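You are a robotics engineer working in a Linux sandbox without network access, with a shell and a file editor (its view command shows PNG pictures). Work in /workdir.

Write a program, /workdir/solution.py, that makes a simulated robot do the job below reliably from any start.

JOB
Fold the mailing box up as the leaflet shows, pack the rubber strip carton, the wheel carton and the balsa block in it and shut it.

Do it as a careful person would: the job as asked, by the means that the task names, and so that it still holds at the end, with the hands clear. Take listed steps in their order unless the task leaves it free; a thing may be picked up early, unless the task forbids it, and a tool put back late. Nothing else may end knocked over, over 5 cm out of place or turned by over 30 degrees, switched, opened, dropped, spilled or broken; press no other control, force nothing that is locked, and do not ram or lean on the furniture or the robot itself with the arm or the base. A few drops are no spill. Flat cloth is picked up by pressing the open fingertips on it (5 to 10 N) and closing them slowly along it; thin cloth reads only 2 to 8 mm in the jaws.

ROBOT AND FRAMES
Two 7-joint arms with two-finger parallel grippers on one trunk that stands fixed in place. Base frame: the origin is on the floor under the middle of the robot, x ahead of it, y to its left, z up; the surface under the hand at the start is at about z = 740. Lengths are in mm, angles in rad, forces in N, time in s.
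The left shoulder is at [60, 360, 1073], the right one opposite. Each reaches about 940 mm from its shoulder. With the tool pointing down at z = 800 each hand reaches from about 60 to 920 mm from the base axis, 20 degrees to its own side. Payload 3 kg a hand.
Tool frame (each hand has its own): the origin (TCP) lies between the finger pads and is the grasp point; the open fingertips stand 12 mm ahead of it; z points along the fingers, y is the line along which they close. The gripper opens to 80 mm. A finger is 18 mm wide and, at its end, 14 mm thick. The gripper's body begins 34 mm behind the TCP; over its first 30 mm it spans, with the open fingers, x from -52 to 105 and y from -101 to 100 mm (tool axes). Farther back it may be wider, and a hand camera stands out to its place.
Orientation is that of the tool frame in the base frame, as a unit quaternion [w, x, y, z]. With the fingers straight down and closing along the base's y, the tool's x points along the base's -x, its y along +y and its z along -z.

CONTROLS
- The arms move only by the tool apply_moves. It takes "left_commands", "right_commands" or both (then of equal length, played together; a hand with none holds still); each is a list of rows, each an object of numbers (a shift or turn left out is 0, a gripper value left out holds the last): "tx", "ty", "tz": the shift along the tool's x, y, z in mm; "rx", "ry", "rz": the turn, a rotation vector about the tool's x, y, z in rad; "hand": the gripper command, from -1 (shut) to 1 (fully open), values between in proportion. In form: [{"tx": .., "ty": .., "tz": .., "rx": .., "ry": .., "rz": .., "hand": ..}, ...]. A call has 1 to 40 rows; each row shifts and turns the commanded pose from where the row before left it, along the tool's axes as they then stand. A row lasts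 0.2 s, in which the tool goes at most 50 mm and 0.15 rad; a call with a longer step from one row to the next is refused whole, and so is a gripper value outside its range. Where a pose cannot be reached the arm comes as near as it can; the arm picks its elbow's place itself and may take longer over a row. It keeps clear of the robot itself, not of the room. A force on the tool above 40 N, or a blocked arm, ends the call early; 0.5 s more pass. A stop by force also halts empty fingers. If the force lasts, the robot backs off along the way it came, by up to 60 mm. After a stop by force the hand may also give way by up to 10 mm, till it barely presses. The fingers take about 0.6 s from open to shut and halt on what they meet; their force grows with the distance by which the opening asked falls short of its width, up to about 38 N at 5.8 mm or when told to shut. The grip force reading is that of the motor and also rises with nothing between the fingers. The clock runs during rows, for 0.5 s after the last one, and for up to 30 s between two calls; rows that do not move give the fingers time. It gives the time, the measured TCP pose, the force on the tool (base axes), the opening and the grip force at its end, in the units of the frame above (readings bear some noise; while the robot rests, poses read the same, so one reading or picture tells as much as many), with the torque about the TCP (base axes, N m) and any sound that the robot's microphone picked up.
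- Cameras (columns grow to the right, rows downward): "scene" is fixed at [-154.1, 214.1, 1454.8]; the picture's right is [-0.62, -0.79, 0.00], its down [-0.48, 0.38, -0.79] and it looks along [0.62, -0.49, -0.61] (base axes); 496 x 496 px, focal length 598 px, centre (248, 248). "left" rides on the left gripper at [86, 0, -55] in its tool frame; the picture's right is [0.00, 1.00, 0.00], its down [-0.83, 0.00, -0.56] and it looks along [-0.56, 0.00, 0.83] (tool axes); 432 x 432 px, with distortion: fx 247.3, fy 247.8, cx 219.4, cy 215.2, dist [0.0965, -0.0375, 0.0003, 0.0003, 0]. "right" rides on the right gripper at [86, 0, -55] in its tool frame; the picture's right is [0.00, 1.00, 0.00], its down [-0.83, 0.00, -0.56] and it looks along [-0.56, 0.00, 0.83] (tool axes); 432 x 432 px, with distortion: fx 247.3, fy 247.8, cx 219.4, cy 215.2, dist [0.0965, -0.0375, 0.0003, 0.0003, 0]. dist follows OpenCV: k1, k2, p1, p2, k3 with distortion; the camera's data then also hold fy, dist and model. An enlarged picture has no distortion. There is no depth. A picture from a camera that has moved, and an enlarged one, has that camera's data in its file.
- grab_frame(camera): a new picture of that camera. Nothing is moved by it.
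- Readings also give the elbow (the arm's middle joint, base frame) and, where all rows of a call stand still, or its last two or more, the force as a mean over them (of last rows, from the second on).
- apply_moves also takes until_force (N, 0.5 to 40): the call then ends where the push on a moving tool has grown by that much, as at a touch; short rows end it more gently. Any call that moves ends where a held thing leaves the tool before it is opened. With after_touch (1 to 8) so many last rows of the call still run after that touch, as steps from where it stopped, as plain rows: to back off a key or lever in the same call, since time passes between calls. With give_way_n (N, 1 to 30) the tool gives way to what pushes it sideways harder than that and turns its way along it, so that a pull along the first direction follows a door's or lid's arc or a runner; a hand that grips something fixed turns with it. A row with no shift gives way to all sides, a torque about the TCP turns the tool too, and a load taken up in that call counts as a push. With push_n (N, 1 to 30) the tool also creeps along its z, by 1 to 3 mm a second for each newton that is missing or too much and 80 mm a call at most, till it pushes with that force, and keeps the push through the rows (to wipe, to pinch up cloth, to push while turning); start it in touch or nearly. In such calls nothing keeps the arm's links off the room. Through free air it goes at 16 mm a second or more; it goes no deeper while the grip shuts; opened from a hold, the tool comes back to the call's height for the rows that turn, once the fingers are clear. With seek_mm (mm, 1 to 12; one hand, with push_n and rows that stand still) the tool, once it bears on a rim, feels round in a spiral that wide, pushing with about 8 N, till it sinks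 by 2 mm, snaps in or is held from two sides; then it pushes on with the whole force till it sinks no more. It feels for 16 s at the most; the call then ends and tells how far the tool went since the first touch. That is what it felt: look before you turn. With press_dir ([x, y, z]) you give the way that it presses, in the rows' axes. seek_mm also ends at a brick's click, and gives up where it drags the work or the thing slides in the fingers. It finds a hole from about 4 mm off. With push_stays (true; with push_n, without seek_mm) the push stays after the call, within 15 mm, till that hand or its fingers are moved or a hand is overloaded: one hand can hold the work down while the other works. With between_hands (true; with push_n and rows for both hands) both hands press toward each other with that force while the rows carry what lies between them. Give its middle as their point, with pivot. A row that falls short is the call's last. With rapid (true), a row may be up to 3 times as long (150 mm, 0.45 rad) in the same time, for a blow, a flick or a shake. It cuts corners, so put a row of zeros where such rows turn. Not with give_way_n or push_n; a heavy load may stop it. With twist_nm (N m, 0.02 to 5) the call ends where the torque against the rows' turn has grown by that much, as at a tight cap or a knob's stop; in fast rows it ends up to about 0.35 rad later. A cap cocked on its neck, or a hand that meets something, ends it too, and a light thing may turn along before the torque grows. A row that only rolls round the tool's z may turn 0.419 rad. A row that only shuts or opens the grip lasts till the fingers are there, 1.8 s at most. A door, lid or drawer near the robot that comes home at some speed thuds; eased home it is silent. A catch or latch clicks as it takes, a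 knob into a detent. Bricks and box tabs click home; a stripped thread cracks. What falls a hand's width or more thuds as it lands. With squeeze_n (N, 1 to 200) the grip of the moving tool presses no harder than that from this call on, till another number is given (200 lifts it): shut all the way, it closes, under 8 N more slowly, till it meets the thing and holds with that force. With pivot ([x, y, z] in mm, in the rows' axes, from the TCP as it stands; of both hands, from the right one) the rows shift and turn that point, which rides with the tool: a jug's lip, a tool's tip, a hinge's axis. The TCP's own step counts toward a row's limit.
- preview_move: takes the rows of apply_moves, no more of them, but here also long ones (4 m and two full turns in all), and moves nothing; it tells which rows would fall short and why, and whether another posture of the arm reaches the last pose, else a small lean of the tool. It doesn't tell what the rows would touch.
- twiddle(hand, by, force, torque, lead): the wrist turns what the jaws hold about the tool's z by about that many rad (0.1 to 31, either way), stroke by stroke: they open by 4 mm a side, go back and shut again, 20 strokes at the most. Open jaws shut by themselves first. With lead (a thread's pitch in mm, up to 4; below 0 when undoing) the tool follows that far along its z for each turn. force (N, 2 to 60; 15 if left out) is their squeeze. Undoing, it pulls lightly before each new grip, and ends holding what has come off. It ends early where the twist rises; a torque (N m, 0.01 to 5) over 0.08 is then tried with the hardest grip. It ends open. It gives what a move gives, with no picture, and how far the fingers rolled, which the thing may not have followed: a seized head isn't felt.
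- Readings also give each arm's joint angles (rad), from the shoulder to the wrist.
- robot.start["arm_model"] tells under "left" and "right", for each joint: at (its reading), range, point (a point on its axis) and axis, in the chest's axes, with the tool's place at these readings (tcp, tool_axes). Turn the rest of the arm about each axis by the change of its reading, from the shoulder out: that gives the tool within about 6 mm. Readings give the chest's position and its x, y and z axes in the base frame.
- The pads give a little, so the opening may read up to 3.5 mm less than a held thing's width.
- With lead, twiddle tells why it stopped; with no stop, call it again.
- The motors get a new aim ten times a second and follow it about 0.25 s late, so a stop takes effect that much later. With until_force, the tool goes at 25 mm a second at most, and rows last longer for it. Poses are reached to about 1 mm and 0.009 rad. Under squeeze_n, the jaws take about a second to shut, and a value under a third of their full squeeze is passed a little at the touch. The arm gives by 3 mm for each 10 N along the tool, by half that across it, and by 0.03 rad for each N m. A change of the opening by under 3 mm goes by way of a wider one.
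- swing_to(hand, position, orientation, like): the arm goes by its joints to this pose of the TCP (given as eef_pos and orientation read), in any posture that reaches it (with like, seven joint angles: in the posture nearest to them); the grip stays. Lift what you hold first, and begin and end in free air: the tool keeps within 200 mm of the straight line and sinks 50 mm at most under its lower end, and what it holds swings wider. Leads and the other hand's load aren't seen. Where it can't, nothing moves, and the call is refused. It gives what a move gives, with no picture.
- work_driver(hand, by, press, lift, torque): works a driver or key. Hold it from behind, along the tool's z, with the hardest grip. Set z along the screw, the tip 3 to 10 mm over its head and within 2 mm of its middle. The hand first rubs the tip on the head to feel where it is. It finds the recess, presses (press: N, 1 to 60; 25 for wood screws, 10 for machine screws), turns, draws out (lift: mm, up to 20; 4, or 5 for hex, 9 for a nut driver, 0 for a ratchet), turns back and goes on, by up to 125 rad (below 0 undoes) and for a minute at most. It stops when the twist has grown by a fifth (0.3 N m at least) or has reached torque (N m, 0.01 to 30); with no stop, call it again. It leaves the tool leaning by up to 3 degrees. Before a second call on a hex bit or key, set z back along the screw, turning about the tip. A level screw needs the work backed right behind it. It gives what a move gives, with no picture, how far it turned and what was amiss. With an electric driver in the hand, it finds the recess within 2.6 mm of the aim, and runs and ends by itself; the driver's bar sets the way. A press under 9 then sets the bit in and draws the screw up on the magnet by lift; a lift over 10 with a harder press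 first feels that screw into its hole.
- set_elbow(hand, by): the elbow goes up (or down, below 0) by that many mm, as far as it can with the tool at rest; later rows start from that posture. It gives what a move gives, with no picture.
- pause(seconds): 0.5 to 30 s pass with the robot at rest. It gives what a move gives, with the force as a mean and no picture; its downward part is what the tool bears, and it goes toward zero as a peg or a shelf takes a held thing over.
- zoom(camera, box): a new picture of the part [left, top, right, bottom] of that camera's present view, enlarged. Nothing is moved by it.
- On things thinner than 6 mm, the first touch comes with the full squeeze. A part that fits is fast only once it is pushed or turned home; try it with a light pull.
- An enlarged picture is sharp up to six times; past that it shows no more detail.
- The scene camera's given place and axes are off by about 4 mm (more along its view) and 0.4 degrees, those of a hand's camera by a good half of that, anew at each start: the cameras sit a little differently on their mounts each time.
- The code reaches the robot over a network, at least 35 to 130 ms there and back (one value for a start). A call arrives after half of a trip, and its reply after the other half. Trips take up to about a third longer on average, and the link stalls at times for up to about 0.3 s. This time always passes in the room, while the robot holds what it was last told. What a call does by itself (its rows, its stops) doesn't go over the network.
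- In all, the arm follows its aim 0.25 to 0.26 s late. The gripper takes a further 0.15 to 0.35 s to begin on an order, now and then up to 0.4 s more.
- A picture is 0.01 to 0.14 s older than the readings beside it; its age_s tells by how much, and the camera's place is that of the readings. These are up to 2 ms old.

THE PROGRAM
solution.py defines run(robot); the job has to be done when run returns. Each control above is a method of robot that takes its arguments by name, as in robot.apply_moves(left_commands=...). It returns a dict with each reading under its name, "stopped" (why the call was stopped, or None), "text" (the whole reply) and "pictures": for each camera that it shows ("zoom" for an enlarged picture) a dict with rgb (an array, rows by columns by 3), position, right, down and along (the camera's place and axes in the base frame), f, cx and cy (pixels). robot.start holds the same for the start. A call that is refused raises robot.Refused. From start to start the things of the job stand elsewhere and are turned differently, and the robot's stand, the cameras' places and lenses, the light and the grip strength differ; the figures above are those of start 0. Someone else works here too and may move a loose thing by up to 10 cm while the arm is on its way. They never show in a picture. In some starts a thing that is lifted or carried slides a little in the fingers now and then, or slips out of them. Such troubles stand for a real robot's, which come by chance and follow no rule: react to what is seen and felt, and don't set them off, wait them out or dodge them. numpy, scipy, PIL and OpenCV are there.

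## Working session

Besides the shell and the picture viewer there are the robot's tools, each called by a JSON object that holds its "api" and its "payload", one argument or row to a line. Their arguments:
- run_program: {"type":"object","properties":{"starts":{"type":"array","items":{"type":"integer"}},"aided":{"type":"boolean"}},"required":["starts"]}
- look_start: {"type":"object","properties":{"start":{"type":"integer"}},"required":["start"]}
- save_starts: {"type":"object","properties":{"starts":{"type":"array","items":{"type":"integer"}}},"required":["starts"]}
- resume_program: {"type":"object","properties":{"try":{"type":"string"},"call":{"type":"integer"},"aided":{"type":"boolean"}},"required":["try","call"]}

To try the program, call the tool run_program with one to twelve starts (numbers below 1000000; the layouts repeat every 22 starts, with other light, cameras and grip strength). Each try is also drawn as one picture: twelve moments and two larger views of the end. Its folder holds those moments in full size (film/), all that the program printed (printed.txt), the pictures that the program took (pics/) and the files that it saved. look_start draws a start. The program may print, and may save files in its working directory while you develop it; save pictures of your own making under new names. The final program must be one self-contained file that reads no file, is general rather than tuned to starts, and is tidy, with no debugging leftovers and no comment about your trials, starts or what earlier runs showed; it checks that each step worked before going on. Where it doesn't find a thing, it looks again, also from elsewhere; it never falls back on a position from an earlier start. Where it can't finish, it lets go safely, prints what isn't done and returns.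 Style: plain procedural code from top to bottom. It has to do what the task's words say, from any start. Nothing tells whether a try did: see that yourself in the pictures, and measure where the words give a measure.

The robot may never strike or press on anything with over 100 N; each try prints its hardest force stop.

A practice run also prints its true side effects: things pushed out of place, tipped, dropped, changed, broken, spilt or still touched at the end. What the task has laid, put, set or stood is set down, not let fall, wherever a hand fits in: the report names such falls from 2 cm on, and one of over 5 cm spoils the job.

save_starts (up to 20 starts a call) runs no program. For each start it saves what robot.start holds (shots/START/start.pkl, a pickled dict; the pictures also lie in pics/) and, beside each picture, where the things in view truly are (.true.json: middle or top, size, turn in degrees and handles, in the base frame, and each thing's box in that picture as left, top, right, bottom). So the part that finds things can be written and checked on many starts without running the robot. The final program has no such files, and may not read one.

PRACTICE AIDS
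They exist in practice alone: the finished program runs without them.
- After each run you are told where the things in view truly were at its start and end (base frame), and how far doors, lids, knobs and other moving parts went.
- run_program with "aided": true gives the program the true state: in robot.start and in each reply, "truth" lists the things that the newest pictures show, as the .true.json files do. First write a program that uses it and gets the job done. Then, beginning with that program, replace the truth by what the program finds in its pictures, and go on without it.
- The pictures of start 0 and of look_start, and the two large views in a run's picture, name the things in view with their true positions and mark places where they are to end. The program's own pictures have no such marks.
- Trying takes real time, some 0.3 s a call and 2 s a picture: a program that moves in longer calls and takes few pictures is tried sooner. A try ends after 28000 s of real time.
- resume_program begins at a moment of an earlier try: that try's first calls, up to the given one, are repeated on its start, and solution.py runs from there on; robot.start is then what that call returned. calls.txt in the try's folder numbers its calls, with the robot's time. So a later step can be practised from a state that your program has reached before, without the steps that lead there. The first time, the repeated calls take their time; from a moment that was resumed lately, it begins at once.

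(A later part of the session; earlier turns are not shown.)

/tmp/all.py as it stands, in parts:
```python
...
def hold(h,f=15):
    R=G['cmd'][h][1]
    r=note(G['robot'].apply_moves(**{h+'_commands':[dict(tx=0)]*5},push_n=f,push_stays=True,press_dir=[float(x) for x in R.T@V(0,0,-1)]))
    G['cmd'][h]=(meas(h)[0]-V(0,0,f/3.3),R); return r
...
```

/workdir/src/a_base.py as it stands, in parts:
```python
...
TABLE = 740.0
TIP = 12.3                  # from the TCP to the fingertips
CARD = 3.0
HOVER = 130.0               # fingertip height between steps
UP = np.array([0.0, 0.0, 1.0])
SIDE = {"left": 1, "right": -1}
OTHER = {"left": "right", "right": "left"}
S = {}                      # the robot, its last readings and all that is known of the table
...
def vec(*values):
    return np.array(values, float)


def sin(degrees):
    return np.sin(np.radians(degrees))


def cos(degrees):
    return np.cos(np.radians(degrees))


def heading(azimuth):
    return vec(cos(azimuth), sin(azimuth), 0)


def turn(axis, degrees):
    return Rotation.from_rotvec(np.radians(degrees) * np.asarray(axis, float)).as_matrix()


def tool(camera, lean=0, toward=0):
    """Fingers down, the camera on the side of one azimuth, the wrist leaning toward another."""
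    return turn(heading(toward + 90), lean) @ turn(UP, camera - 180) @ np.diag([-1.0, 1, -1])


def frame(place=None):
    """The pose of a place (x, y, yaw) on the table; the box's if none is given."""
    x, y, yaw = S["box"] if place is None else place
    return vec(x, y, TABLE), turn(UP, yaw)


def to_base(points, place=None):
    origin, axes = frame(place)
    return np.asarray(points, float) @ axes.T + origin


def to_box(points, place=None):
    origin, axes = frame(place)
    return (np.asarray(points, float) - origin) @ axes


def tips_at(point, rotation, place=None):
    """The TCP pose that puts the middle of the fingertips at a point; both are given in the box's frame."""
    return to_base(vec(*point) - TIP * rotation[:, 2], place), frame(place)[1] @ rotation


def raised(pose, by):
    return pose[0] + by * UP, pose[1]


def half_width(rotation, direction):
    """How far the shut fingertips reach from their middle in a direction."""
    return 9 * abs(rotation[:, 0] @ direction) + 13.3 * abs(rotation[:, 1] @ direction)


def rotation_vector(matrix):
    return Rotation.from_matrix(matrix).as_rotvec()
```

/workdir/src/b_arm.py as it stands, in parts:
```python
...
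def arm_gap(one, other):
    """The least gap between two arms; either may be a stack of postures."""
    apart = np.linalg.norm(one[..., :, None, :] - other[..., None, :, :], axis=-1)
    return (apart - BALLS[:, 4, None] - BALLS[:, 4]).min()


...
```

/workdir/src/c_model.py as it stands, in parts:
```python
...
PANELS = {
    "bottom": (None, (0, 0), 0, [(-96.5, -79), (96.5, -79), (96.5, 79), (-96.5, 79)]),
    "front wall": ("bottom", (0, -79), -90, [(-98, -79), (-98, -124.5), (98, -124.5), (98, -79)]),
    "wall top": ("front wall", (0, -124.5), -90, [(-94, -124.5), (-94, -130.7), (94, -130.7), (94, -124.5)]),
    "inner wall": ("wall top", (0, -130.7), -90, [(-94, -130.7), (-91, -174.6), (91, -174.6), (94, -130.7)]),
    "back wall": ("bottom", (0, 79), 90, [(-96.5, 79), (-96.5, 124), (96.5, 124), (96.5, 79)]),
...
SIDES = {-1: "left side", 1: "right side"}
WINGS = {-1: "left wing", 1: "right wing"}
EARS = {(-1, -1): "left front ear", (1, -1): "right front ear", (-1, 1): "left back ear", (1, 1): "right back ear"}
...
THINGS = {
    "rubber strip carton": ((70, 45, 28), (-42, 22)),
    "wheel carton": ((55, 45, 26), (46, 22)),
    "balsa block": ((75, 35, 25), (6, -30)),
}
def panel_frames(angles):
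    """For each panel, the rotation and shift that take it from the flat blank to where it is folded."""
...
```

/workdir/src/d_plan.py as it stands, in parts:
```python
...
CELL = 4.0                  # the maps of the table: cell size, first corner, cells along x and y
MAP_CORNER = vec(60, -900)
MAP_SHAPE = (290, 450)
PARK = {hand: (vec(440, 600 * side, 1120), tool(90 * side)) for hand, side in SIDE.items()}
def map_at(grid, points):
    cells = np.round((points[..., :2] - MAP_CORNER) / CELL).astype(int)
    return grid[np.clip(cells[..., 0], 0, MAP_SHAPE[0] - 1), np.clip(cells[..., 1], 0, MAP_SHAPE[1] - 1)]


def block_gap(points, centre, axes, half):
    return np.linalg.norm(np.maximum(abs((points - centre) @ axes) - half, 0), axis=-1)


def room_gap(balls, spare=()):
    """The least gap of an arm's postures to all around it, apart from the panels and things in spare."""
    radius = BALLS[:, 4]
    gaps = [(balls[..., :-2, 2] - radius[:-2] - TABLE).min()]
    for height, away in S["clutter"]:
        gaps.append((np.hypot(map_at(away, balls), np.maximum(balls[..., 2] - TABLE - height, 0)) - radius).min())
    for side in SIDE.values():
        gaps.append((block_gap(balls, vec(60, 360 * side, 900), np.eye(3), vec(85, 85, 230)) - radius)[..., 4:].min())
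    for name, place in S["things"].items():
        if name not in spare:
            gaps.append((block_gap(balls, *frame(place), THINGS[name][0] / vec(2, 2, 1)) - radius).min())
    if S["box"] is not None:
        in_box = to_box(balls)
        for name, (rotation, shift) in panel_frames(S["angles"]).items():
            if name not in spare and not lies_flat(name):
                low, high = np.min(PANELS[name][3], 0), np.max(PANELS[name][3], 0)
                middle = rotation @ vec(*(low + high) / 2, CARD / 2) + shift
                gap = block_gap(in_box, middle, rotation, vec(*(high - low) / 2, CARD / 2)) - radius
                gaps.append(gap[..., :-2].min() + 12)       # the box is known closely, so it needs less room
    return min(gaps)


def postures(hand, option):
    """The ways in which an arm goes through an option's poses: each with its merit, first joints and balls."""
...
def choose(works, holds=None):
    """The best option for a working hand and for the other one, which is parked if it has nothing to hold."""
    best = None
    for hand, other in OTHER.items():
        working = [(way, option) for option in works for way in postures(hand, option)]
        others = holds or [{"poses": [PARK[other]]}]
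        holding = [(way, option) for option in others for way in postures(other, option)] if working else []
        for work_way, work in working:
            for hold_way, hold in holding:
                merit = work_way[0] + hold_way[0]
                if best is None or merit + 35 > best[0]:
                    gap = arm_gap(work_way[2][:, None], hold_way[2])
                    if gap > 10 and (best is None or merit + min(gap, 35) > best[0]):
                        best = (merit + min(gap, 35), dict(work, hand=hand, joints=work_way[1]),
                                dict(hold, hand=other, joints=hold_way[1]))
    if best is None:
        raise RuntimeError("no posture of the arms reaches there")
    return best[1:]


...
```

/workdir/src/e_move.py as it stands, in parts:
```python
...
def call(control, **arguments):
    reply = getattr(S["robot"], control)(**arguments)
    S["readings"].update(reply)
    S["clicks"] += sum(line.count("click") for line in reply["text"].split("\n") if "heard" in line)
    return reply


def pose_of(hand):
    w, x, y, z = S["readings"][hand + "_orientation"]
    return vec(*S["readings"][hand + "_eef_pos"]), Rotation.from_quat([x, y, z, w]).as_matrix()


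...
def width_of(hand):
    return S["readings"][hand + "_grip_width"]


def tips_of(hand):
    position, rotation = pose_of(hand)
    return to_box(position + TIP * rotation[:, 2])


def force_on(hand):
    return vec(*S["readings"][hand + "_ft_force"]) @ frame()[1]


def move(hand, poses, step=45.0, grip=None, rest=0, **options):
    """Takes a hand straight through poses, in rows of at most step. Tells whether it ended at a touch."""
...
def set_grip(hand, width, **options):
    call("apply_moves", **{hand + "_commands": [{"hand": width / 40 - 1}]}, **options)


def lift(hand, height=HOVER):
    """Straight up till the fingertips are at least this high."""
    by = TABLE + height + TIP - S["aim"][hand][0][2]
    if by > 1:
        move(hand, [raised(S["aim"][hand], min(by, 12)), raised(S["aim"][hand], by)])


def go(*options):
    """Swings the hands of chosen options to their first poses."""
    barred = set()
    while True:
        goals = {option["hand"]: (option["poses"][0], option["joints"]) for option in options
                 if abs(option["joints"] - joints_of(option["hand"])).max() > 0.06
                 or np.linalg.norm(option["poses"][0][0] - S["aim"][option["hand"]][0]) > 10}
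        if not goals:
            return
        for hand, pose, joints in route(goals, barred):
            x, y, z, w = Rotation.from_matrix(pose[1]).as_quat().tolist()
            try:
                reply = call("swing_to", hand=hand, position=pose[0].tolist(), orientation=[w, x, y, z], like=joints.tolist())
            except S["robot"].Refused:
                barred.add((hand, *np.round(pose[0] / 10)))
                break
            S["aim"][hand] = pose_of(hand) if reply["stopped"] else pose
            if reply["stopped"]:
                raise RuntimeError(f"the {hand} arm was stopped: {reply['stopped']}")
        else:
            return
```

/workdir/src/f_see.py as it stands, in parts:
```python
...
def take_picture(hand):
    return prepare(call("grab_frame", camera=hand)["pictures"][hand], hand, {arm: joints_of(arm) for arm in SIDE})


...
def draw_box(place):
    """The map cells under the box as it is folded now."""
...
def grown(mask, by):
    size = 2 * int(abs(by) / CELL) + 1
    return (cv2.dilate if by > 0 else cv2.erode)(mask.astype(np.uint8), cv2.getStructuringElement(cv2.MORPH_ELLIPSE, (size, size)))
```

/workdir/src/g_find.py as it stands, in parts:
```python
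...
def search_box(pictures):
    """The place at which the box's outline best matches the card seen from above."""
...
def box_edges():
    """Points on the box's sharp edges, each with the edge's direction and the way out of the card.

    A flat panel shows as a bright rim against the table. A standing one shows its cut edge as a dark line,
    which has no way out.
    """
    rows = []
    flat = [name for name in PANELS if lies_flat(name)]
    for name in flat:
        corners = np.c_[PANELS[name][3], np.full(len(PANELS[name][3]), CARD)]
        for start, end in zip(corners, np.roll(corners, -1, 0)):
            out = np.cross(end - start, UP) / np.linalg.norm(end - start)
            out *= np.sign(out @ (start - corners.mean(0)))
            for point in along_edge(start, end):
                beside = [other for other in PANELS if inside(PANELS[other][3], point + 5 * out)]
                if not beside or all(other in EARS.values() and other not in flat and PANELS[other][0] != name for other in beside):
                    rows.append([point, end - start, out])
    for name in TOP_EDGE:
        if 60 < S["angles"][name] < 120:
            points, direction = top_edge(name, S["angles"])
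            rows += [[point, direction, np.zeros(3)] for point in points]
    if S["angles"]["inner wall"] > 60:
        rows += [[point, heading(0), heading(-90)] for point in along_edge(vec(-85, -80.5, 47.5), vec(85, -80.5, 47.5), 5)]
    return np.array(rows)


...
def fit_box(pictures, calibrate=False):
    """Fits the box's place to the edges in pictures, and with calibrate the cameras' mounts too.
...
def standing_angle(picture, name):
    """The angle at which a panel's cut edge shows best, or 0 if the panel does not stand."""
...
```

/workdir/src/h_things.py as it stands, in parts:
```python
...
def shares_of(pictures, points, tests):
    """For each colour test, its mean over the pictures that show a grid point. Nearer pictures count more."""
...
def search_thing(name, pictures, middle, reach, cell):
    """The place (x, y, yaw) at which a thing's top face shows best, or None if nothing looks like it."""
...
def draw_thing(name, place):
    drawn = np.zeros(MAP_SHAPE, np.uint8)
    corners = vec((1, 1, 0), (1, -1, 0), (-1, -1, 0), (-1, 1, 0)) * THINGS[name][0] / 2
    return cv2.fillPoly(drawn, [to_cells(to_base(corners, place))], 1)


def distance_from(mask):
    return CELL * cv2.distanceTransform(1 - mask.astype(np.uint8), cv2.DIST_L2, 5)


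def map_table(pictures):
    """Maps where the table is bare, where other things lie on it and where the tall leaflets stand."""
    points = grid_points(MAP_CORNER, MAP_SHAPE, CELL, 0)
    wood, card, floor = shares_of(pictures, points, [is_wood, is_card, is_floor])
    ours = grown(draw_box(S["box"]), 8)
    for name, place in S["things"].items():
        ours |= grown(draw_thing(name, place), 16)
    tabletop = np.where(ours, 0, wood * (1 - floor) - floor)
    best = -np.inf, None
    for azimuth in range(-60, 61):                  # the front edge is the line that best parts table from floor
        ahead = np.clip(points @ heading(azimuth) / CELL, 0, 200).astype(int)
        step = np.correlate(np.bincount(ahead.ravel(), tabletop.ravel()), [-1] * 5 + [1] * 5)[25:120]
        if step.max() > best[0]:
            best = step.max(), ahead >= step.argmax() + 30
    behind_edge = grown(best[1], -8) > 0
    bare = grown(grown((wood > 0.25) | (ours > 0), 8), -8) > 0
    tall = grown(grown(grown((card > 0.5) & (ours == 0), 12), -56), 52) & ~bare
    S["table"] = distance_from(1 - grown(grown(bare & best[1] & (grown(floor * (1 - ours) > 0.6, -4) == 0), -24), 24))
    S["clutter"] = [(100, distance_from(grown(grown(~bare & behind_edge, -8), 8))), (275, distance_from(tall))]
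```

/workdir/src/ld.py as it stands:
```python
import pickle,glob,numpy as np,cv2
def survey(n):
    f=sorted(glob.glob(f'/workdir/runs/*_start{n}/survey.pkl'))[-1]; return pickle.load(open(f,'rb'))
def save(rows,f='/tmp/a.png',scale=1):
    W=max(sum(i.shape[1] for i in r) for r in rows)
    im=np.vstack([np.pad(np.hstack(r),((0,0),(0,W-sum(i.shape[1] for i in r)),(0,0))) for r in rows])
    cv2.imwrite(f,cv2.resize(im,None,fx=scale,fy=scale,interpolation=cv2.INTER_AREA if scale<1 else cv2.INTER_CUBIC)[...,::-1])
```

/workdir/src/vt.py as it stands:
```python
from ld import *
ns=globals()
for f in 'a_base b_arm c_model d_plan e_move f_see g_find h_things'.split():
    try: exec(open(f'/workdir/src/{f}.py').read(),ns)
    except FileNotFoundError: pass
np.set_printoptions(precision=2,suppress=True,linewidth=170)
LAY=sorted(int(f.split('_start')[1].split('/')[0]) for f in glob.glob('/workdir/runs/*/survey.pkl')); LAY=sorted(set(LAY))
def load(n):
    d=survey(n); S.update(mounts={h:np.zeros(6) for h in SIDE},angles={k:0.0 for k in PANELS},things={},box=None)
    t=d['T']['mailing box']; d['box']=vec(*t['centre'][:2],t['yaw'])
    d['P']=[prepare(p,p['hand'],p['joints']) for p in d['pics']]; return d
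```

```bash
cd /workdir/src; python3 - <<'E'
s=open('h_things.py').read()
s=s.replace("wood, card, floor = shares_of(pictures, points, [is_wood, is_card, is_floor])","wood, card, floor, seen = shares_of(pictures, points, [is_wood, is_card, is_floor, lambda colours: 1])")
s=s.replace('''    S["table"] =''','''    tall |= grown(tall, 200) & (seen < 0.5)
    strewn = grown(grown(~bare & behind_edge, -8), 8)
    S["table"] =''')
s=s.replace('''[(100, distance_from(grown(grown(~bare & behind_edge, -8), 8))), (275, distance_from(tall))]''','''[(42, distance_from(strewn)), (110, distance_from(grown(strewn, -64))), (275, distance_from(tall))]''')
open('h_things.py','w').write(s)
s=open('d_plan.py').read()
s=s.replace('''                gaps.append(gap[..., :-2].min() + 12)       # the box is known closely, so it needs less room
''','''                gaps.append(gap[..., :-2].min())
                gaps[-1] += 12 * (gaps[-1] > 0)             # the box is known closely, so it needs less room
        if S["packed"] and "bottom" not in spare:
            gaps.append((block_gap(in_box, np.zeros(3), np.eye(3), vec(80, 55, 31)) - radius)[..., :-2].min())
''')
s=s.replace('''    if best is None:
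        raise RuntimeError("no posture of the arms reaches there")
    return best[1:]
''','''    return best and best[1:]
''')
s=s.replace('''which is parked if it has nothing to hold."""''','''which is parked if it has nothing to hold; or None."""''')
open('d_plan.py','w').write(s)
s=open('c_model.py').read()
s=s.replace("(-42, 22)","(-38, 26)").replace("(46, 22)","(40, 26)").replace("(6, -30)","(4, -34)")
open('c_model.py','w').write(s)
s=open('g_find.py').read()
s=s.replace("rows.append([point, end - start, out])","rows.append([point - 0.6 * out, end - start, out])")
open('g_find.py','w').write(s)
s=open('e_move.py').read()
s=s.replace('''def go(*options):
    """Swings the hands of chosen options to their first poses."""
    barred = set()
''','''def go(options):
    """Swings the hands of chosen options to their first poses."""
    if options is None:
        raise RuntimeError("no posture of the arms reaches there")
    barred = set()
''')
s+='''

def bear_down(hand, force):
    """Lowers a hand that is in touch till it presses with a force, which then stays."""
    for _ in range(5):
        lack = force - force_on(hand)[2]
        if abs(lack) < 3:
            return
        move(hand, [raised(S["aim"][hand], -np.clip(lack / 3.2, -5, 5))], step=1.6)
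    raise RuntimeError("nothing firm to press on")


def back_off():
    """Sets down or lets go what the hands hold and lifts them clear, the one that presses last."""
    for hand in sorted(SIDE, key=lambda hand: S["readings"][hand + "_ft_force"][2]):
        if S["readings"][hand + "_grasp_force"] > 8 and width_of(hand) > 1.5:
            if width_of(hand) > 20:
                move(hand, [raised(S["aim"][hand], TABLE + TIP + 3 - S["aim"][hand][0][2])], until_force=4)
            set_grip(hand, min(width_of(hand) + 14, 80))
        lift(hand)
'''
open('e_move.py','w').write(s)
E
cat > i_look.py <<'E'


# ---------------------------------------------------------------- looking

BASE = (0, 0, 0)            # the place whose frame has the base's axes


def view_option(point, camera, height, place=None, **more):
    """The pose in which a hand's camera looks down from a height above a point."""
    rotation = tool(camera, 21, camera + 180)
    return dict(more, poses=[tips_at(vec(*point, height) - rotation @ vec(86, 0, -55 - TIP), rotation, place)])


def look_from(point, height, place=None, cameras=(90, -90, 0, 180), **more):
    """A picture from above a point, or from as near to it as an arm comes."""
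    for aside in (0, 70, 140):
        chosen = choose([view_option(point + aside * heading(azimuth)[:2], camera, height, place, **more)
                         for camera in cameras for azimuth in (range(0, 360, 60) if aside else [0])])
        if chosen:
            break
    go(chosen)
    return take_picture(chosen[0]["hand"])


def look_over_table(ahead):
    """Two pictures from high up that together show the table."""
    go(choose([view_option((ahead, 230), 90, 560, BASE, hand="left")], [view_option((ahead, -270), -90, 560, BASE, hand="right")]))
    return [take_picture(hand) for hand in SIDE]


def find_thing(name, pictures):
    """Finds a thing in the pictures, or else in new ones from other places, which join them."""
    for point in ((450, -450), (700, -250), (700, 50), (450, -100), (450, 300), None):
        place = search_thing(name, pictures, vec(640, -120), 600, CELL)
        if place is not None:
            S["things"][name] = place
            return
        if point is None:
            raise RuntimeError(f"the {name} is not to be seen")
        pictures.append(look_from(point, 440, BASE))


def survey():
    """Finds the flat blank and the things, calibrates the hand cameras on the blank and maps the table."""
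    for hand in SIDE:
        lift(hand, 340)
    pictures = look_over_table(560 - 50 * (S["failures"] % 3))
    S["box"] = search_box(pictures)
    pictures += [look_from(vec(0, 90), 440, cameras=[90], hand="left"), look_from(vec(0, 210), 440, cameras=[0, 180], hand="left"),
                 look_from(vec(0, -70), 440, cameras=[-90], hand="right"), look_from(vec(0, -230), 440, cameras=[0, 180], hand="right")]
    S["box"] = search_box(pictures[2:])
    if not fit_box(pictures[2:], calibrate=True):
        S["box"] = None
        raise RuntimeError("the box is not to be seen")
    for name in THINGS:
        find_thing(name, pictures)
    map_table(pictures)


def find_box():
    """Finds the box again from above, and the things that lie around it."""
    pictures = [look_from(vec(0, 30), 440)]
    if not fit_box(pictures):
        before = S["box"]
        pictures.append(look_from(vec(0, 130), 520))
        S["box"] = search_box(pictures)
        if np.linalg.norm((S["box"] - before) * [1, 1, 3]) > 220 or not fit_box(pictures):
            S["box"] = before
            raise RuntimeError("the box is not to be seen")
    for name, place in S["things"].items():
        seen = search_thing(name, pictures, place, 170, CELL)
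        S["things"][name] = place if seen is None else seen


def glance(options):
    """Checks the box's place from where the hands hover."""
    pictures = [take_picture(option["hand"]) for option in options if "rotation" in option]
    if not fit_box(pictures):
        raise RuntimeError("the box is not where it was")
    return pictures
E
cat > j_carry.py <<'E'


# ---------------------------------------------------------------- holding and shifting the box

def press_options(points, cameras=(90, -90), width=44, lean=0, toward=0, height=CARD, cost=0):
    """Ways to hold the box down with the fingertips."""
    options = []
    for x, y in points:
        for camera in cameras:
            rotation = tool(camera, lean, toward)
            point = vec(x, y, height + half_width(rotation, UP))
            if map_at(S["table"], to_base(point)) > 20:
                touch = tips_at(point, rotation)
                options.append(dict(poses=[raised(touch, HOVER - point[2]), touch], point=point, rotation=rotation, width=width, cost=cost))
    return options


def press(hold, force=25):
    hand, touch = hold["hand"], tips_at(hold["point"], hold["rotation"])
    move(hand, [raised(touch, 55), raised(touch, 4)], grip=hold["width"])
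    move(hand, [(2 * S["aim"][hand][0] - pose_of(hand)[0] - 6 * UP, touch[1])], step=1.3)
    bear_down(hand, force)


def pinch_option(sx, y, rotation, **more):
    point = vec(96.5 * sx, y, 23)
    grasp = tips_at(point, rotation)
    return dict(more, poses=[raised(grasp, HOVER - 23), grasp], point=point, rotation=rotation, sx=sx)


def pinch(option):
    """Takes a side wall between the fingers. The wall comes upright, and the box shifts to suit."""
    hand, grasp = option["hand"], tips_at(option["point"], option["rotation"])
    move(hand, [raised(grasp, 50)], grip=34)
    move(hand, [grasp], step=25)
    set_grip(hand, 0)
    if not 1.2 < width_of(hand) < 6:
        raise RuntimeError("the side wall is not between the fingers")


def places_for_box():
    """Places to which the box can slide without touching anything, the handiest for the arms first."""
    rim = np.vstack(cv2.findContours(draw_box(S["box"]), cv2.RETR_LIST, cv2.CHAIN_APPROX_NONE)[0])[::3, 0, ::-1]
    rim = to_box(np.c_[MAP_CORNER + CELL * rim, np.zeros(len(rim))])
    taken = np.any([draw_thing(name, place) for name, place in S["things"].items()] + [S["clutter"][0][1] == 0], 0)
    free = distance_from(taken)

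    def spread(points, places):
        c, s = cos(places[:, 2:]), sin(places[:, 2:])
        return places[:, None, :2] + np.dstack([c * points[:, 0] - s * points[:, 1], s * points[:, 0] + c * points[:, 1]])

    places = np.stack(np.meshgrid(np.arange(360, 680, 15.0), np.arange(-330, 300, 15.0), np.arange(-30, 91, 10.0)), -1).reshape(-1, 3)
    borne = vec((-90, -80), (90, -80), (-90, 80), (90, 80), (0, 200 if S["packed"] else -120))
    places = places[map_at(S["table"], spread(borne, places)).min(1) > 12]
    least = np.minimum(map_at(free, spread(rim, S["box"][None])) - 3, 12)
    for share in np.linspace(1, 0.1, 10):
        places = places[(map_at(free, spread(rim, S["box"] + share * (places - S["box"]))) >= least).all(1)]
    middle = spread(vec((0, 110 if S["packed"] else -30)), places)[:, 0]
    cost = (((middle - [500, 0]) / [70, 150]) ** 2).sum(1) + (places[:, 2] / 30) ** 2 + (((places - S["box"]) / [300, 300, 90]) ** 2).sum(1)
    cost += (np.maximum(40 - map_at(free, spread(rim, places)).min(1), 0) / 18) ** 2
    cost += (np.maximum(300 - map_at(S["clutter"][-1][1], places), 0) / 30) ** 2
    best = []
    for place in places[np.argsort(cost)]:
        if len(best) < 14 and all(np.linalg.norm((place - other) * [1, 1, 2]) > 40 for other in best + [S["box"]]):
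            best.append(place)
    return best


def carry_options(place):
    options = []
    for sx in (sx for sx in SIDES if S["angles"][SIDES[sx]] > 60):
        for camera in (90, -90):
            option = pinch_option(sx, 10, tool(camera), spare=list(PANELS))
            option["poses"] += [tips_at(option["point"], option["rotation"], S["box"] + share * (place - S["box"])) for share in (0.5, 1)]
            options.append(option)
    return options


def carry(chosen, place):
    """Slides the box to a place by a side wall."""
    go(chosen)
    glance(chosen)
    work, start = chosen[0], S["box"]
    pinch(work)
    move(work["hand"], [tips_at(work["point"], work["rotation"], start + share * (place - start)) for share in np.linspace(0.1, 1, 10)], step=20)
    S["box"] = place.copy()
    set_grip(work["hand"], 30)
    lift(work["hand"])
    find_box()


def get_ready(options_for, *arguments):
    """Brings the hands over a step's start. Where no postures reach, the box is first shifted to where some do."""
    chosen, here = choose(*options_for(*arguments)), S["box"]
    for place in places_for_box() if chosen is None else []:
        way = choose(carry_options(place))
        S["box"] = place
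        suits = way and choose(*options_for(*arguments))
        S["box"] = here
        if suits:
            carry(way, place)
            chosen = choose(*options_for(*arguments))
            break
    go(chosen)
    return chosen
E
cat > k_fold.py <<'E'


# ---------------------------------------------------------------- folding the sides, ears, wings and flap

def length_of(name):
    """From a panel's crease to its far edge."""
    _, crease, outward, outline = PANELS[name]
    return ((np.array(outline) - crease) @ heading(outward)[:2]).max()


def edge_pose(name, work, out, height):
    """Shut fingertips at a height, their face at a distance outward of a panel's crease."""
    _, crease, outward, _ = PANELS[name]
    way = heading(outward)
    point = vec(*crease, height) + work["at"] * abs(heading(outward + 90)) + (out + half_width(work["rotation"], way)) * way
    return tips_at(point, work["rotation"])


def pushing_pose(name, work, angle):
    """Where the fingers stand when they have pushed a panel round to an angle."""
    if name in EARS.values():
        sx, sy = next(key for key in EARS if EARS[key] == name)
        rotation, shift = panel_frames(dict(S["angles"], **{name: angle}))[name]
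        fingers, away = work["rotation"], -rotation[:, 2] * [1, 1, 0]
        corner = sum(half * fingers[:, k] * np.clip(3 * fingers[:, k] @ away, -1, 1) for k, half in ((0, 9), (1, 13.3)))
        return tips_at(rotation @ vec(124 * sx, 108.6 * sy, 0) + shift + corner * [1, 1, 0], fingers)
    length = length_of(name)
    if angle > 90:
        return edge_pose(name, work, (length - 11) * cos(angle) - 0.5 * sin(angle), 1.5 + (length - 11) * sin(angle) + 0.5 * cos(angle))
    return edge_pose(name, work, length * cos(angle) + 1.5 * sin(angle) - np.interp(angle, [40, 60, 90], [6, 3, 2]),
                     max(length * sin(angle) - np.interp(angle, [40, 60, 90], [7, 10, 11]), 2))


def fold_options(name):
    """The ways to push a panel round with one hand while the other holds the box down."""
    if name in EARS.values():
        front = PANELS[name][1][1] < 0
        works = [dict(rotation=tool(camera), cost=10 * (camera % 180 == 0)) for camera in (90, -90, 0, 180)]
        holds = (press_options([(0, 60 if front else -60)]) + press_options([(0, 148 if front else -105)], cost=5)
                 + press_options([(0, 245)], cost=15))
    elif name in SIDES.values():
        works = [dict(at=at, rotation=tool(camera)) for at in (-62, 62) for camera in (90, -90)]
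        holds = press_options([(-PANELS[name][1][0] / 8, y) for y in (-52, -38, 38, 52)])
    elif name in WINGS.values():
        works = [dict(at=at, rotation=tool(camera)) for at in (181, 243) for camera in (90, -90)]
        inward = -PANELS[name][1][0] / 4
        holds = (press_options([(inward, 148)], cost=15) + press_options([(inward, 162)], [-90], lean=14, toward=-90)
                 + press_options([(inward, 245)], [90], lean=25, toward=90))
    else:
        works = [dict(at=0, rotation=tool(90))]
        holds = press_options([(0, 155)], cost=15) + press_options([(0, 172)], [-90], lean=18, toward=-90)
    for work in works:
        if name in EARS.values() or S["angles"][name] > 0:
            first = pushing_pose(name, work, max(S["angles"][name], 0) - 16)
        else:
            first = edge_pose(name, work, length_of(name) + 13, 1)
        hover = raised(first, TABLE + HOVER + TIP - first[0][2])
        work.update(poses=[hover, first, pushing_pose(name, work, 90), pushing_pose(name, work, 155)], spare=[name])
    return works, holds


def feel_edge(name, work, length):
    """Slides the fingertips in just above the table till they bear on a panel's edge. Gives its distance and their height."""
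    hand, way = work["hand"], heading(PANELS[name][2])
    move(hand, [edge_pose(name, work, length + 13, 60), edge_pose(name, work, length + 13, 4)], grip=0)
    move(hand, [edge_pose(name, work, length + 9, 2.5)], step=3)
    height = 1.2 - 0.7 * (tips_of(hand)[2] - 2.5)
    for out in np.arange(length + 3, length - 14, -4):
        move(hand, [edge_pose(name, work, out, height)], step=2.5)
        if force_on(hand) @ way > 3.5:
            found = out + (pose_of(hand)[0] - S["aim"][hand][0]) @ frame()[1] @ way
            return np.clip(found, length - 4, length + 3), height
        height += 0.6 * (1.2 - tips_of(hand)[2])
    raise RuntimeError(f"the edge of the {name} was not felt")


def raise_edge(name, work):
    """Lifts a flat panel by its edge, so that it stays up far enough for the fingers to get behind it."""
    hand = work["hand"]
    for bite in (6.5, 8, 8):
        length, height = feel_edge(name, work, length_of(name))
        arc = [edge_pose(name, work, (length - bite) * cos(angle), (length - bite + 3) * sin(angle) + height)
               for angle in (0, 3, 7, 13, 20, 27, 34, 42)]
        move(hand, arc[:6], step=5)
        if force_on(hand) @ heading(PANELS[name][2]) > 2.5:
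            move(hand, arc[6:] + [edge_pose(name, work, length + 4, length / 2), edge_pose(name, work, length + 6, 5)], step=9)
            move(hand, [edge_pose(name, work, length + 3, height + 1), edge_pose(name, work, length - 3, height + 1)], step=3)
            return
        move(hand, [edge_pose(name, work, length + 13, length / 2)], step=12)
    raise RuntimeError(f"the {name} slips off the fingers")


def stand_up(name, wanted):
    """Folds a panel over so far that it springs back to the wanted angle, and further if it then stands too low."""
    for _ in range(3):
        chosen = work, hold = get_ready(fold_options, name)
        hand, begin = work["hand"], max(S["angles"][name] - 16, -16 if name in EARS.values() else 14)
        top = min(S["folded"].get(name, 15 + wanted / 0.66 + (-1 if name in EARS.values() else 2.5)), 176)
        glance(chosen)
        press(hold)
        if begin == 14:
            raise_edge(name, work)
        else:
            move(hand, [raised(pushing_pose(name, work, begin), 50), pushing_pose(name, work, begin)], grip=0)
        move(hand, [pushing_pose(name, work, angle) for angle in np.r_[begin:50:7, max(begin, 50):top - 6:13]], step=12)
        move(hand, [pushing_pose(name, work, top)], step=3)
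        call("pause", seconds=10)
        move(hand, [pushing_pose(name, work, angle) for angle in (130, 105, 80, 62)], step=20)
        S["angles"][name] = 45.0
        lift(hand)
        lift(hold["hand"])
        S["angles"][name] = standing_angle(glance(chosen)[0], name)
        if S["angles"][name] > wanted - 4:
            return
        if S["angles"][name] > 0:
            S["folded"][name] = top + 0.8 * (wanted - S["angles"][name]) / 0.66
    raise RuntimeError(f"the {name} does not stay up")


# ---------------------------------------------------------------- rolling the front wall

def roll_point(front, top, inner, along):
    """A point along the inner wall, outward of the front crease and up, with the three creases at these angles."""
    angles = np.cumsum([front, top, inner])
    return vec(45, 6.7, along) @ np.c_[cos(angles), sin(angles)] + [0, 1.5]


def jaw_pose(work, out, height, width=0, lean=0):
    """Jaws that close across the front wall, the inner finger's far face at a distance outward of the front crease."""
    rotation = turn(heading(0), lean) @ work["rotation"]
    return tips_at(vec(work["at"], -79 - out, height) - (width / 2 + 13.3) * turn(heading(0), lean)[:, 1], rotation)


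def roll_options():
    works = [dict(at=at, rotation=tool(camera), cost=abs(at) / 2, spare=["front wall", "wall top", "inner wall"])
             for at in (-25, -5, 5, 25) for camera in (0, 180)]
    for work in works:
        work["poses"] = [jaw_pose(work, 109, HOVER), jaw_pose(work, 109, 1), jaw_pose(work, 0, 85, 44), jaw_pose(work, -40, 6, 44)]
    return works, [pinch_option(sx, 50, tool(90, 15, 90), spare=[SIDES[sx]]) for sx in SIDES]


def roll_front_wall():
    """Brings the front wall up, rolls its top and the inner wall over the ears and presses the tabs home."""
    chosen = work, hold = get_ready(roll_options)
    hand, clicks = work["hand"], S["clicks"]
    glance(chosen)
    pinch(hold)
    bear_down(hold["hand"], 22)
    length, height = feel_edge("front wall", work, 95.5)
    shapes = (0, 0, 0), (2, 1, 1), (5, 2, 1), (9, 3, 2), (16, 5, 4), (28, 9, 7), (42, 13, 10), (54, 16, 12)
    edge = np.array([roll_point(*shape, length - 51.7) for shape in shapes])
    move(hand, [jaw_pose(work, out - bite, up + height - 1.8) for (out, up), bite in zip(edge, (4.5, 4.5, 4.5, 4, 3.5, 3, 2.5, 2.5))], step=9)
    move(hand, [jaw_pose(work, *point) for point in (edge[6] - [0, 4], edge[5] - [0, 5], (length + 3, edge[4, 1]), (length + 3, 16))], step=20)
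    move(hand, [jaw_pose(work, out - 2, up - 11) for out, up in edge[4:]], step=14)
    set_grip(hand, 44)
    S["angles"].update({"front wall": 52.0, "wall top": 55.0, "inner wall": 34.0})
    shapes = (77, 20, 10, 34), (81, 35, 13, 33), (83, 52, 16, 32), (85, 66, 22, 32), (86, 76, 30, 32)
    move(hand, [jaw_pose(work, *roll_point(*shape), 44, lean) for shape, lean in zip(shapes, (4, 4, 0, 0, -4))], step=8)
    move(hand, [jaw_pose(work, out, up, 44) for out, up in ((-37, 34), (-39, 27), (-40, 18), (-40, 6))], step=6)
    move(hand, [jaw_pose(work, -16.3, 6)], step=2, grip=0, rest=5)
    if not 5 < width_of(hand) < 12:
        raise RuntimeError("the inner wall did not fold down")
    set_grip(hand, 30)
    move(hand, [jaw_pose(work, -16.3, 60)])
    move(hand, [jaw_pose(work, -16.3, 52)], grip=0, rest=3)
    move(hand, [jaw_pose(work, -16.3, 41.5)], step=2, rest=2)
    lift(hand)
    set_grip(hold["hand"], 30)
    lift(hold["hand"])
    if S["clicks"] == clicks:
        raise RuntimeError("the tabs did not click home")
    S["angles"].update({"front wall": 89.0, "wall top": 87.0, "inner wall": 94.0})
    S["angles"].update(dict.fromkeys([*SIDES.values(), EARS[-1, -1], EARS[1, -1]], 89.0))
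E
cat > l_pack.py <<'E'


# ---------------------------------------------------------------- packing

GRASP = 7.0                 # fingertip height at which a thing is taken
CARRY = GRASP + 56          # and at which it passes over the box's walls


def between(start, end, share):
    return start[0] + share * (end[0] - start[0]), start[1] @ Rotation.from_rotvec(share * rotation_vector(start[1].T @ end[1])).as_matrix()


def pack_options(name):
    works = []
    for camera in (0, 180):
        for in_box in (0, 180):
            grasp, put = tips_at((0, 0, GRASP), tool(camera), S["things"][name]), tips_at((*THINGS[name][1], GRASP + CARD), tool(in_box))
            way = [between(raised(grasp, CARRY - GRASP), raised(put, CARRY - GRASP), share) for share in (0.33, 0.67, 1)]
            turned = np.degrees(np.linalg.norm(rotation_vector(grasp[1].T @ put[1])))
            if turned < 160:
                works.append(dict(poses=[raised(grasp, HOVER), grasp, *way, put], camera=camera, rotation=tool(in_box),
                                  spare=[name, "bottom"], cost=turned / 10))
    return works, None


def pack(name):
    """Takes a thing from the table and sets it down at its place in the box."""
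    (_, width, _), spot = THINGS[name]
    work, _ = get_ready(pack_options, name)
    hand, before = work["hand"], S["things"][name]
    place = search_thing(name, [take_picture(hand)], before, 160, 2)
    if place is None:
        find_thing(name, [look_from(before[:2], 440, BASE)])
        raise RuntimeError(f"the {name} is not where it was")
    place[2] = before[2] + (place[2] - before[2] + 90) % 180 - 90
    S["things"][name] = place
    if np.linalg.norm(place - before) > 20:
        raise RuntimeError(f"the {name} has moved")
    grasp = tips_at((0, 0, GRASP), tool(work["camera"]), place)
    move(hand, [raised(grasp, 28)], grip=width + 20)
    if move(hand, [grasp], step=5, until_force=5):
        raise RuntimeError(f"the fingers met something beside the {name}")
    set_grip(hand, 0)
    if abs(width_of(hand) - width + 1.5) > 4:
        raise RuntimeError(f"the {name} is not between the fingers")
    put = tips_at((*spot, GRASP + CARD), work["rotation"])
    move(hand, [raised(grasp, CARRY - GRASP), raised(put, CARRY - GRASP - CARD)], step=30)
    move(hand, [raised(put, 14)], step=15)
    if width_of(hand) < width - 6:
        raise RuntimeError(f"the {name} has slipped out")
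    if not move(hand, [raised(put, -8)], step=3, until_force=3):
        raise RuntimeError(f"the {name} did not come to rest")
    set_grip(hand, width + 6)
    lift(hand)
    del S["things"][name]
    S["packed"].append(name)
E
cat > m_lid.py <<'E'


# ---------------------------------------------------------------- the lid

def shut_lid():
    pass
E
cat > n_run.py <<'E'


# ---------------------------------------------------------------- the job

def job_steps():
    """The steps in the leaflet's order; the side that the arms reach where the blank lies comes first."""
    sides = sorted(SIDES.values(), key=lambda name: choose(*fold_options(name)) is None)
    return ([(f"fold up the {name}", stand_up, name, 88) for name in sides]
            + [(f"fold in the {name}", stand_up, name, 91 if sy < 0 else 97) for (_, sy), name in EARS.items()]
            + [("roll in the front wall", roll_front_wall)]
            + [(f"pack the {name}", pack, name) for name in THINGS]
            + [(f"crease the {name}", stand_up, name, 91) for name in WINGS.values()]
            + [("crease the flap", stand_up, "flap", 100), ("shut the lid", shut_lid)])


def attempt(title, step, *arguments):
    """Does a step, and after a mishap backs off, looks again and repeats it. Tells whether it got done."""
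    for failures in range(5):
        S["failures"] = failures
        try:
            if failures:
                back_off()
                if step is not survey:
                    find_box()
            step(*arguments)
            return True
        except (RuntimeError, S["robot"].Refused) as mishap:
            print(f"{title}: {mishap}")
    return False


def withdraw():
    back_off()
    go(choose([{"poses": [PARK["left"]], "hand": "left"}]))


def run(robot):
    S.update(robot=robot, readings=dict(robot.start), clicks=0, box=None, things={}, packed=[], folded={},
             angles=dict.fromkeys(PANELS, 0.0), mounts={hand: np.zeros(6) for hand in SIDE}, clutter=[(275, np.zeros(MAP_SHAPE))])
    S["aim"] = {hand: pose_of(hand) for hand in SIDE}
    steps = job_steps() if attempt("find the box and the things", survey) else [("the whole job", None)]
    while steps and steps[0][1] and attempt(*steps[0]):
        steps.pop(0)
    try:
        withdraw()
    except (RuntimeError, robot.Refused) as mishap:
        print(f"withdraw the hands: {mishap}")
    print("Not done: " + ", ".join(title for title, *_ in steps) if steps else "The box is packed and shut.")
E
sed -i 's/g_find h_things/g_find h_things i_look j_carry k_fold l_pack m_lid n_run/; s/things={},box=None)/things={},box=None,packed=[],folded={})/' vt.py
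cat > dry.py <<'E'
import sys,time; sys.path.insert(0,'/workdir/src')
exec(open('/workdir/src/vt.py').read())
def go(c):
    if c is None: raise RuntimeError('infeasible')
def carry(way,place): print('\n    carry',way[0]['hand'][0],way[0]['sx'],place,end=' '); S['box']=place
def short(o): return o['hand'][0]+str(round(np.degrees(np.arctan2(*o['rotation'][1::-1,0]))))+(f"@{o['at']}" if 'at' in o else '')+(f"@{o['point'][1]:.0f}" if 'point' in o else '') if 'rotation' in o else '-'
for n in [int(a) for a in sys.argv[1:]] or LAY:
    d=load(n); S['box']=d['box']; t0=time.time()
    for name in THINGS:
        t=d['T'][name]; S['things'][name]=vec(*t['centre'][:2],t['yaw'])
    map_table(d['P']); print('\n==',n,S['box'],end=' ')
    for title,step,*a in job_steps():
        f={stand_up:fold_options,roll_front_wall:roll_options,pack:pack_options,shut_lid:globals().get('lid_options')}[step]
        if f is None: continue
        try: w,h=get_ready(f,*a[:1]); print(''.join(x[0] for x in title.split()[-3:] if x not in('the','up','in')),short(w),short(h),end=' | ')
        except RuntimeError: print('\n    FAIL',title,S['things'].get(a[0]) if a else '',end=' ')
        if step is stand_up: S['angles'][a[0]]=a[1]
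        if step is pack: del S['things'][a[0]]; S['packed'].append(a[0])
        if step is roll_front_wall: S["angles"].update({"front wall": 89.0, "wall top": 87.0, "inner wall": 94.0})
    print(round(time.time()-t0),'s',flush=True)
E
export OMP_NUM_THREADS=1 OPENBLAS_NUM_THREADS=1; (python3 dry.py 0 4 6 10 1 7 17 > /tmp/d1.txt 2>&1 &  python3 dry.py 2 3 5 8 9 11 > /tmp/d2.txt 2>&1; wait); cat /tmp/d1.txt /tmp/d2.txt
```

```text
Traceback (most recent call last):
  File "/workdir/src/dry.py", line 8, in <module>
    d=load(n); S['box']=d['box']; t0=time.time()
  File "<string>", line 9, in load
TypeError: survey() takes 0 positional arguments but 1 was given
Traceback (most recent call last):
  File "/workdir/src/dry.py", line 8, in <module>
    d=load(n); S['box']=d['box']; t0=time.time()
  File "<string>", line 9, in load
TypeError: survey() takes 0 positional arguments but 1 was given
```

```bash
cd /workdir/src; sed -i 's/def survey(n)/def read_survey(n)/' ld.py; sed -i 's/d=survey(n)/d=read_survey(n)/' vt.py
cat > dry.sh <<'E'
cd /workdir/src; export OMP_NUM_THREADS=1 OPENBLAS_NUM_THREADS=1; (python3 dry.py $1 > /tmp/d1.txt 2>&1 &  python3 dry.py $2 > /tmp/d2.txt 2>&1; wait); cat /tmp/d1.txt /tmp/d2.txt
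E
sh dry.sh "0 4 6 10 1 7 17" "2 3 5 8 9 11"
```

```text
== 0 [ 507. -232.   -5.] ls l90@62 r-90@-52 | 
    carry l -1 [ 435. -240.  -20.] rs r-90@-62 l90@52 | 
    carry l -1 [ 390. -240.  -30.] lfe l90 r90@245 | rfe r-90 l90@60 | lbe r-90 l90@245 | rbe r-90 l90@245 | 
    carry l -1 [ 405. -255.   10.] fw r0@-25 l90@50 | rsc r0 - | wc r180 - | bb r180 - | lw l90@243 r-90@148 | rw r-90@181 l90@245 | 
    FAIL crease the flap None 18 s

== 4 [ 387. -299.    9.] rs l90@62 r-90@-52 | 
    carry r 1 [ 405. -300.  -10.] ls l90@62 r-90@-52 | 
    carry l -1 [ 405. -285.   40.] lfe r-90 l90@60 | rfe r-90 l90@148 | lbe l90 r-90@-105 | rbe l90 r-90@-60 | fw r180@-5 l90@50 | rsc r180 - | wc r180 - | bb r180 - | 
    carry l -1 [ 405. -315.  -20.] lw r-90@181 l90@245 | 
    carry l -1 [ 405. -300.    0.] rw l90@243 r-90@148 | 
    FAIL crease the flap None 19 s

== 6 [ 459. -314.    6.] ls l90@62 r-90@-52 | 
    carry l -1 [ 375. -330.    0.] rs r-90@-62 l90@52 | 
    carry l -1 [ 390. -165.   40.] lfe r-90 l90@60 | rfe r-90 l90@148 | lbe l90 r-90@-105 | rbe l90 r-90@-60 | fw r0@-5 l90@50 | rsc r180 - | 
    FAIL pack the wheel carton [ 324. -628. -174.] bb r180 - | lw l90@181 - | rw l90@243 r-90@148 | 
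    FAIL crease the flap None 23 s

== 10 [ 545. -247.    6.] ls l90@62 r-90@-52 | 
    carry l -1 [ 435. -255.   20.] rs l90@62 r-90@-52 | lfe r-90 l90@60 | rfe r-90 l90@148 | lbe l90 r-90@-60 | rbe l90 r-90@-60 | fw r0@-5 l90@50 | rsc r180 - | wc r180 - | bb r180 - | lw l90@243 r-90@148 | rw r-90@181 l90@245 | 
    FAIL crease the flap None 16 s

== 1 [621.  83.  15.] ls r-90@-62 l90@52 | 
    carry l -1 [570.  45.   0.] rs l90@62 r-90@-52 | lfe r-90 l90@60 | rfe r-90 l90@60 | lbe l90 r-90@-60 | rbe l90 r-90@-60 | fw r180@5 l90@50 | 
    FAIL pack the rubber strip carton [818. -62.  15.] 
    FAIL pack the wheel carton [ 897. -212.  -26.] bb r180 - | lw r-90@181 l90@245 | 
    carry l -1 [600. -15.  40.] rw l90@243 r-90@148 | 
    FAIL crease the flap None 27 s

== 7 [571.  80.  27.] ls r-90@-62 l90@52 | rs l90@62 r-90@-52 | lfe r-90 l90@60 | rfe r90 l90@148 | lbe l90 r-90@-60 | rbe l90 r-90@-60 | fw r180@5 l90@50 | rsc l180 - | 
    FAIL pack the wheel carton [846. -42. 134.] bb r180 - | lw r-90@181 l90@245 | 
    carry l -1 [615. -15.  30.] rw l90@243 r-90@148 | 
    FAIL crease the flap None 21 s

== 17 [615. 152.  84.] ls r90@62 l-90@-38 | rs l90@62 r-90@-52 | lfe l90 r90@245 | 
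    carry l -1 [525. 120.   0.] rfe r-90 l90@60 | lbe l90 r-90@-60 | rbe l90 r-90@-60 | fw r0@-5 l90@50 | 
    FAIL pack the rubber strip carton [898. 109. 123.] wc r180 - | 
    FAIL pack the balsa block [818. -98. -44.] lw r-90@181 l90@245 | 
    carry l -1 [540.  60.  30.] rw l90@243 r-90@148 | 
    FAIL crease the flap None 27 s

== 2 [524. 206.  15.] ls r-90@-62 l90@52 | rs l90@62 r-90@-52 | lfe r-90 l90@60 | rfe r-90 l90@60 | lbe l90 r-90@-60 | rbe l90 r-90@-60 | fw r0@-5 l90@50 | 
    FAIL pack the rubber strip carton [699. -30. 109.] wc l0 - | bb l0 - | 
    carry l -1 [495. -60.   0.] lw r-90@181 l90@245 | rw r-90@181 l90@245 | 
    FAIL crease the flap None 24 s

== 3 [547.  98.  34.] ls l90@62 r-90@-52 | rs l90@62 r-90@-52 | lfe r-90 l90@60 | rfe r180 l90@148 | lbe l90 r-90@-105 | rbe l90 r-90@-60 | fw r0@-25 l90@50 | rsc r180 - | wc l0 - | bb l0 - | lw r-90@181 l90@245 | rw l90@243 r-90@148 | 
    FAIL crease the flap None 15 s

== 5 [510. 196. -17.] ls r-90@-62 l90@52 | 
    carry l -1 [465. 150.   0.] rs l90@62 r-90@-52 | lfe r-90 l90@60 | rfe r-90 l90@60 | lbe r-90 l90@245 | rbe l90 r-90@-60 | fw r180@-5 l90@50 | rsc r0 - | wc l180 - | bb l180 - | lw r-90@181 l90@245 | 
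    carry l 1 [465. -90.   0.] rw r-90@181 l90@245 | 
    FAIL crease the flap None 15 s

== 8 [570. 191.  15.] ls r-90@-62 l90@52 | rs l90@62 r-90@-52 | lfe r-90 l90@60 | 
    carry l -1 [510. 120.   0.] rfe r-90 l90@60 | lbe l90 r-90@-60 | rbe l90 r-90@-60 | fw r180@-25 l90@50 | rsc l0 - | wc r180 - | bb l180 - | lw r-90@181 l90@245 | 
    carry l -1 [510. -60.   0.] rw r-90@181 l90@245 | 
    FAIL crease the flap None 18 s

== 9 [555. 170.  -6.] ls r-90@-62 l90@52 | 
    carry l -1 [450. 150.   0.] rs l90@62 r-90@-52 | lfe r-90 l90@60 | rfe r-90 l90@60 | lbe r-90 l90@245 | rbe l90 r-90@-60 | fw r180@25 l90@50 | rsc l0 - | wc l180 - | bb l180 - | lw r-90@181 l90@245 | 
    carry l 1 [420. -30. -10.] rw r-90@181 l90@245 | 
    FAIL crease the flap None 16 s

== 11 [481. 175.  -1.] ls r-90@-62 l90@52 | 
    carry r -1 [405. 135.  30.] rs l90@62 r-90@-52 | lfe r-90 l90@60 | rfe r-90 l90@60 | 
    carry l 1 [390. 135.  50.] lbe l90 r-90@-60 | rbe l90 r-90@-60 | fw r180@5 l90@50 | rsc r180 - | wc l0 - | bb r180 - | 
    carry l -1 [420. -90. -10.] lw r-90@181 l90@245 | 
    carry l -1 [ 435. -105.   10.] rw r-90@181 l90@245 | 
    FAIL crease the flap None 23 s
```

```bash
cd /workdir/src; sed -i 's/others = holds or \[{"poses": \[PARK\[other\]\]}\]/others = [{"poses": [PARK[other]]}] if holds is None else holds/' d_plan.py
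cat > why.py <<'E'
import sys,time; sys.path.insert(0,'/workdir/src')
exec(open('/workdir/src/vt.py').read())
def bare():
    S.update(mounts={h:np.zeros(6) for h in SIDE},angles={k:0.0 for k in PANELS},things={},box=vec(480,-100,0),packed=[],folded={},clutter=[],table=np.full(MAP_SHAPE,99.))
def name(o): return str(round(np.degrees(np.arctan2(*o['rotation'][1::-1,0]))))+(f"@{o['at']}" if 'at' in o else '')+(f"@{o['point'][0]:.0f},{o['point'][1]:.0f}" if 'point' in o else '')
def why(works,holds):
    for h in SIDE:
        W=[(o,postures(h,o)) for o in works]; H=[(o,postures(OTHER[h],o)) for o in holds]
        print(' worker',h,[(name(o),round(max([w[0] for w in p],default=-99))) for o,p in W]); print('   holder',[(name(o),round(max([w[0] for w in p],default=-99))) for o,p in H])
        for o,p in W:
            if p: print('     ',name(o),[round(max([arm_gap(a[2][:,None],b[2]) for a in p for b in q],default=-99)) for _,q in H])
E
cat > /tmp/v.py <<'E'
exec(open('/workdir/src/why.py').read())
bare(); S['packed']=[1]
for k in [*SIDES.values(),*EARS.values(),'front wall','wall top','inner wall']: S['angles'][k]=90.
for k in ('left wing','right wing','flap'):
    print(k); why(*fold_options(k)); S['angles'][k]=90
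E
python3 /tmp/v.py
```

```text
left wing
 worker left [('90@181', 58), ('-90@181', 58), ('90@243', 51), ('-90@243', 51)]
   holder [('90@23,148', 42), ('-90@23,148', 43), ('-90@23,162', -99), ('90@23,245', 51)]
      90@181 [-29, -29, -99, -57]
      -90@181 [-29, -29, -99, -74]
      90@243 [-20, 18, -99, -75]
      -90@243 [-21, -21, -99, -75]
 worker right [('90@181', 58), ('-90@181', 58), ('90@243', 58), ('-90@243', 58)]
   holder [('90@23,148', 43), ('-90@23,148', 41), ('-90@23,162', -99), ('90@23,245', 54)]
      90@181 [-49, -49, -99, -20]
      -90@181 [-49, -49, -99, 18]
      90@243 [-71, -71, -99, -27]
      -90@243 [-71, -71, -99, -27]
right wing
 worker left [('90@181', 58), ('-90@181', 32), ('90@243', 58), ('-90@243', -99)]
   holder [('90@-23,148', 42), ('-90@-23,148', 43), ('-90@-23,162', -99), ('90@-23,245', 54)]
      90@181 [-39, -29, -99, -65]
      -90@181 [-39, -29, -99, -74]
      90@243 [-20, 18, -99, -78]
 worker right [('90@181', 36), ('-90@181', 58), ('90@243', 31), ('-90@243', 51)]
   holder [('90@-23,148', 43), ('-90@-23,148', 42), ('-90@-23,162', -99), ('90@-23,245', 54)]
      90@181 [-58, -58, -99, -20]
      -90@181 [-58, -58, -99, 18]
      90@243 [-72, -76, -99, -27]
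      -90@243 [-72, -73, -99, -27]
flap
 worker left [('90@0', 58)]
   holder [('90@0,155', 42), ('-90@0,155', 43), ('-90@0,172', -99)]
      90@0 [-48, -12, -99]
 worker right [('90@0', 57)]
   holder [('90@0,155', 43), ('-90@0,155', 42), ('-90@0,172', -99)]
      90@0 [-87, -89, -99]
```

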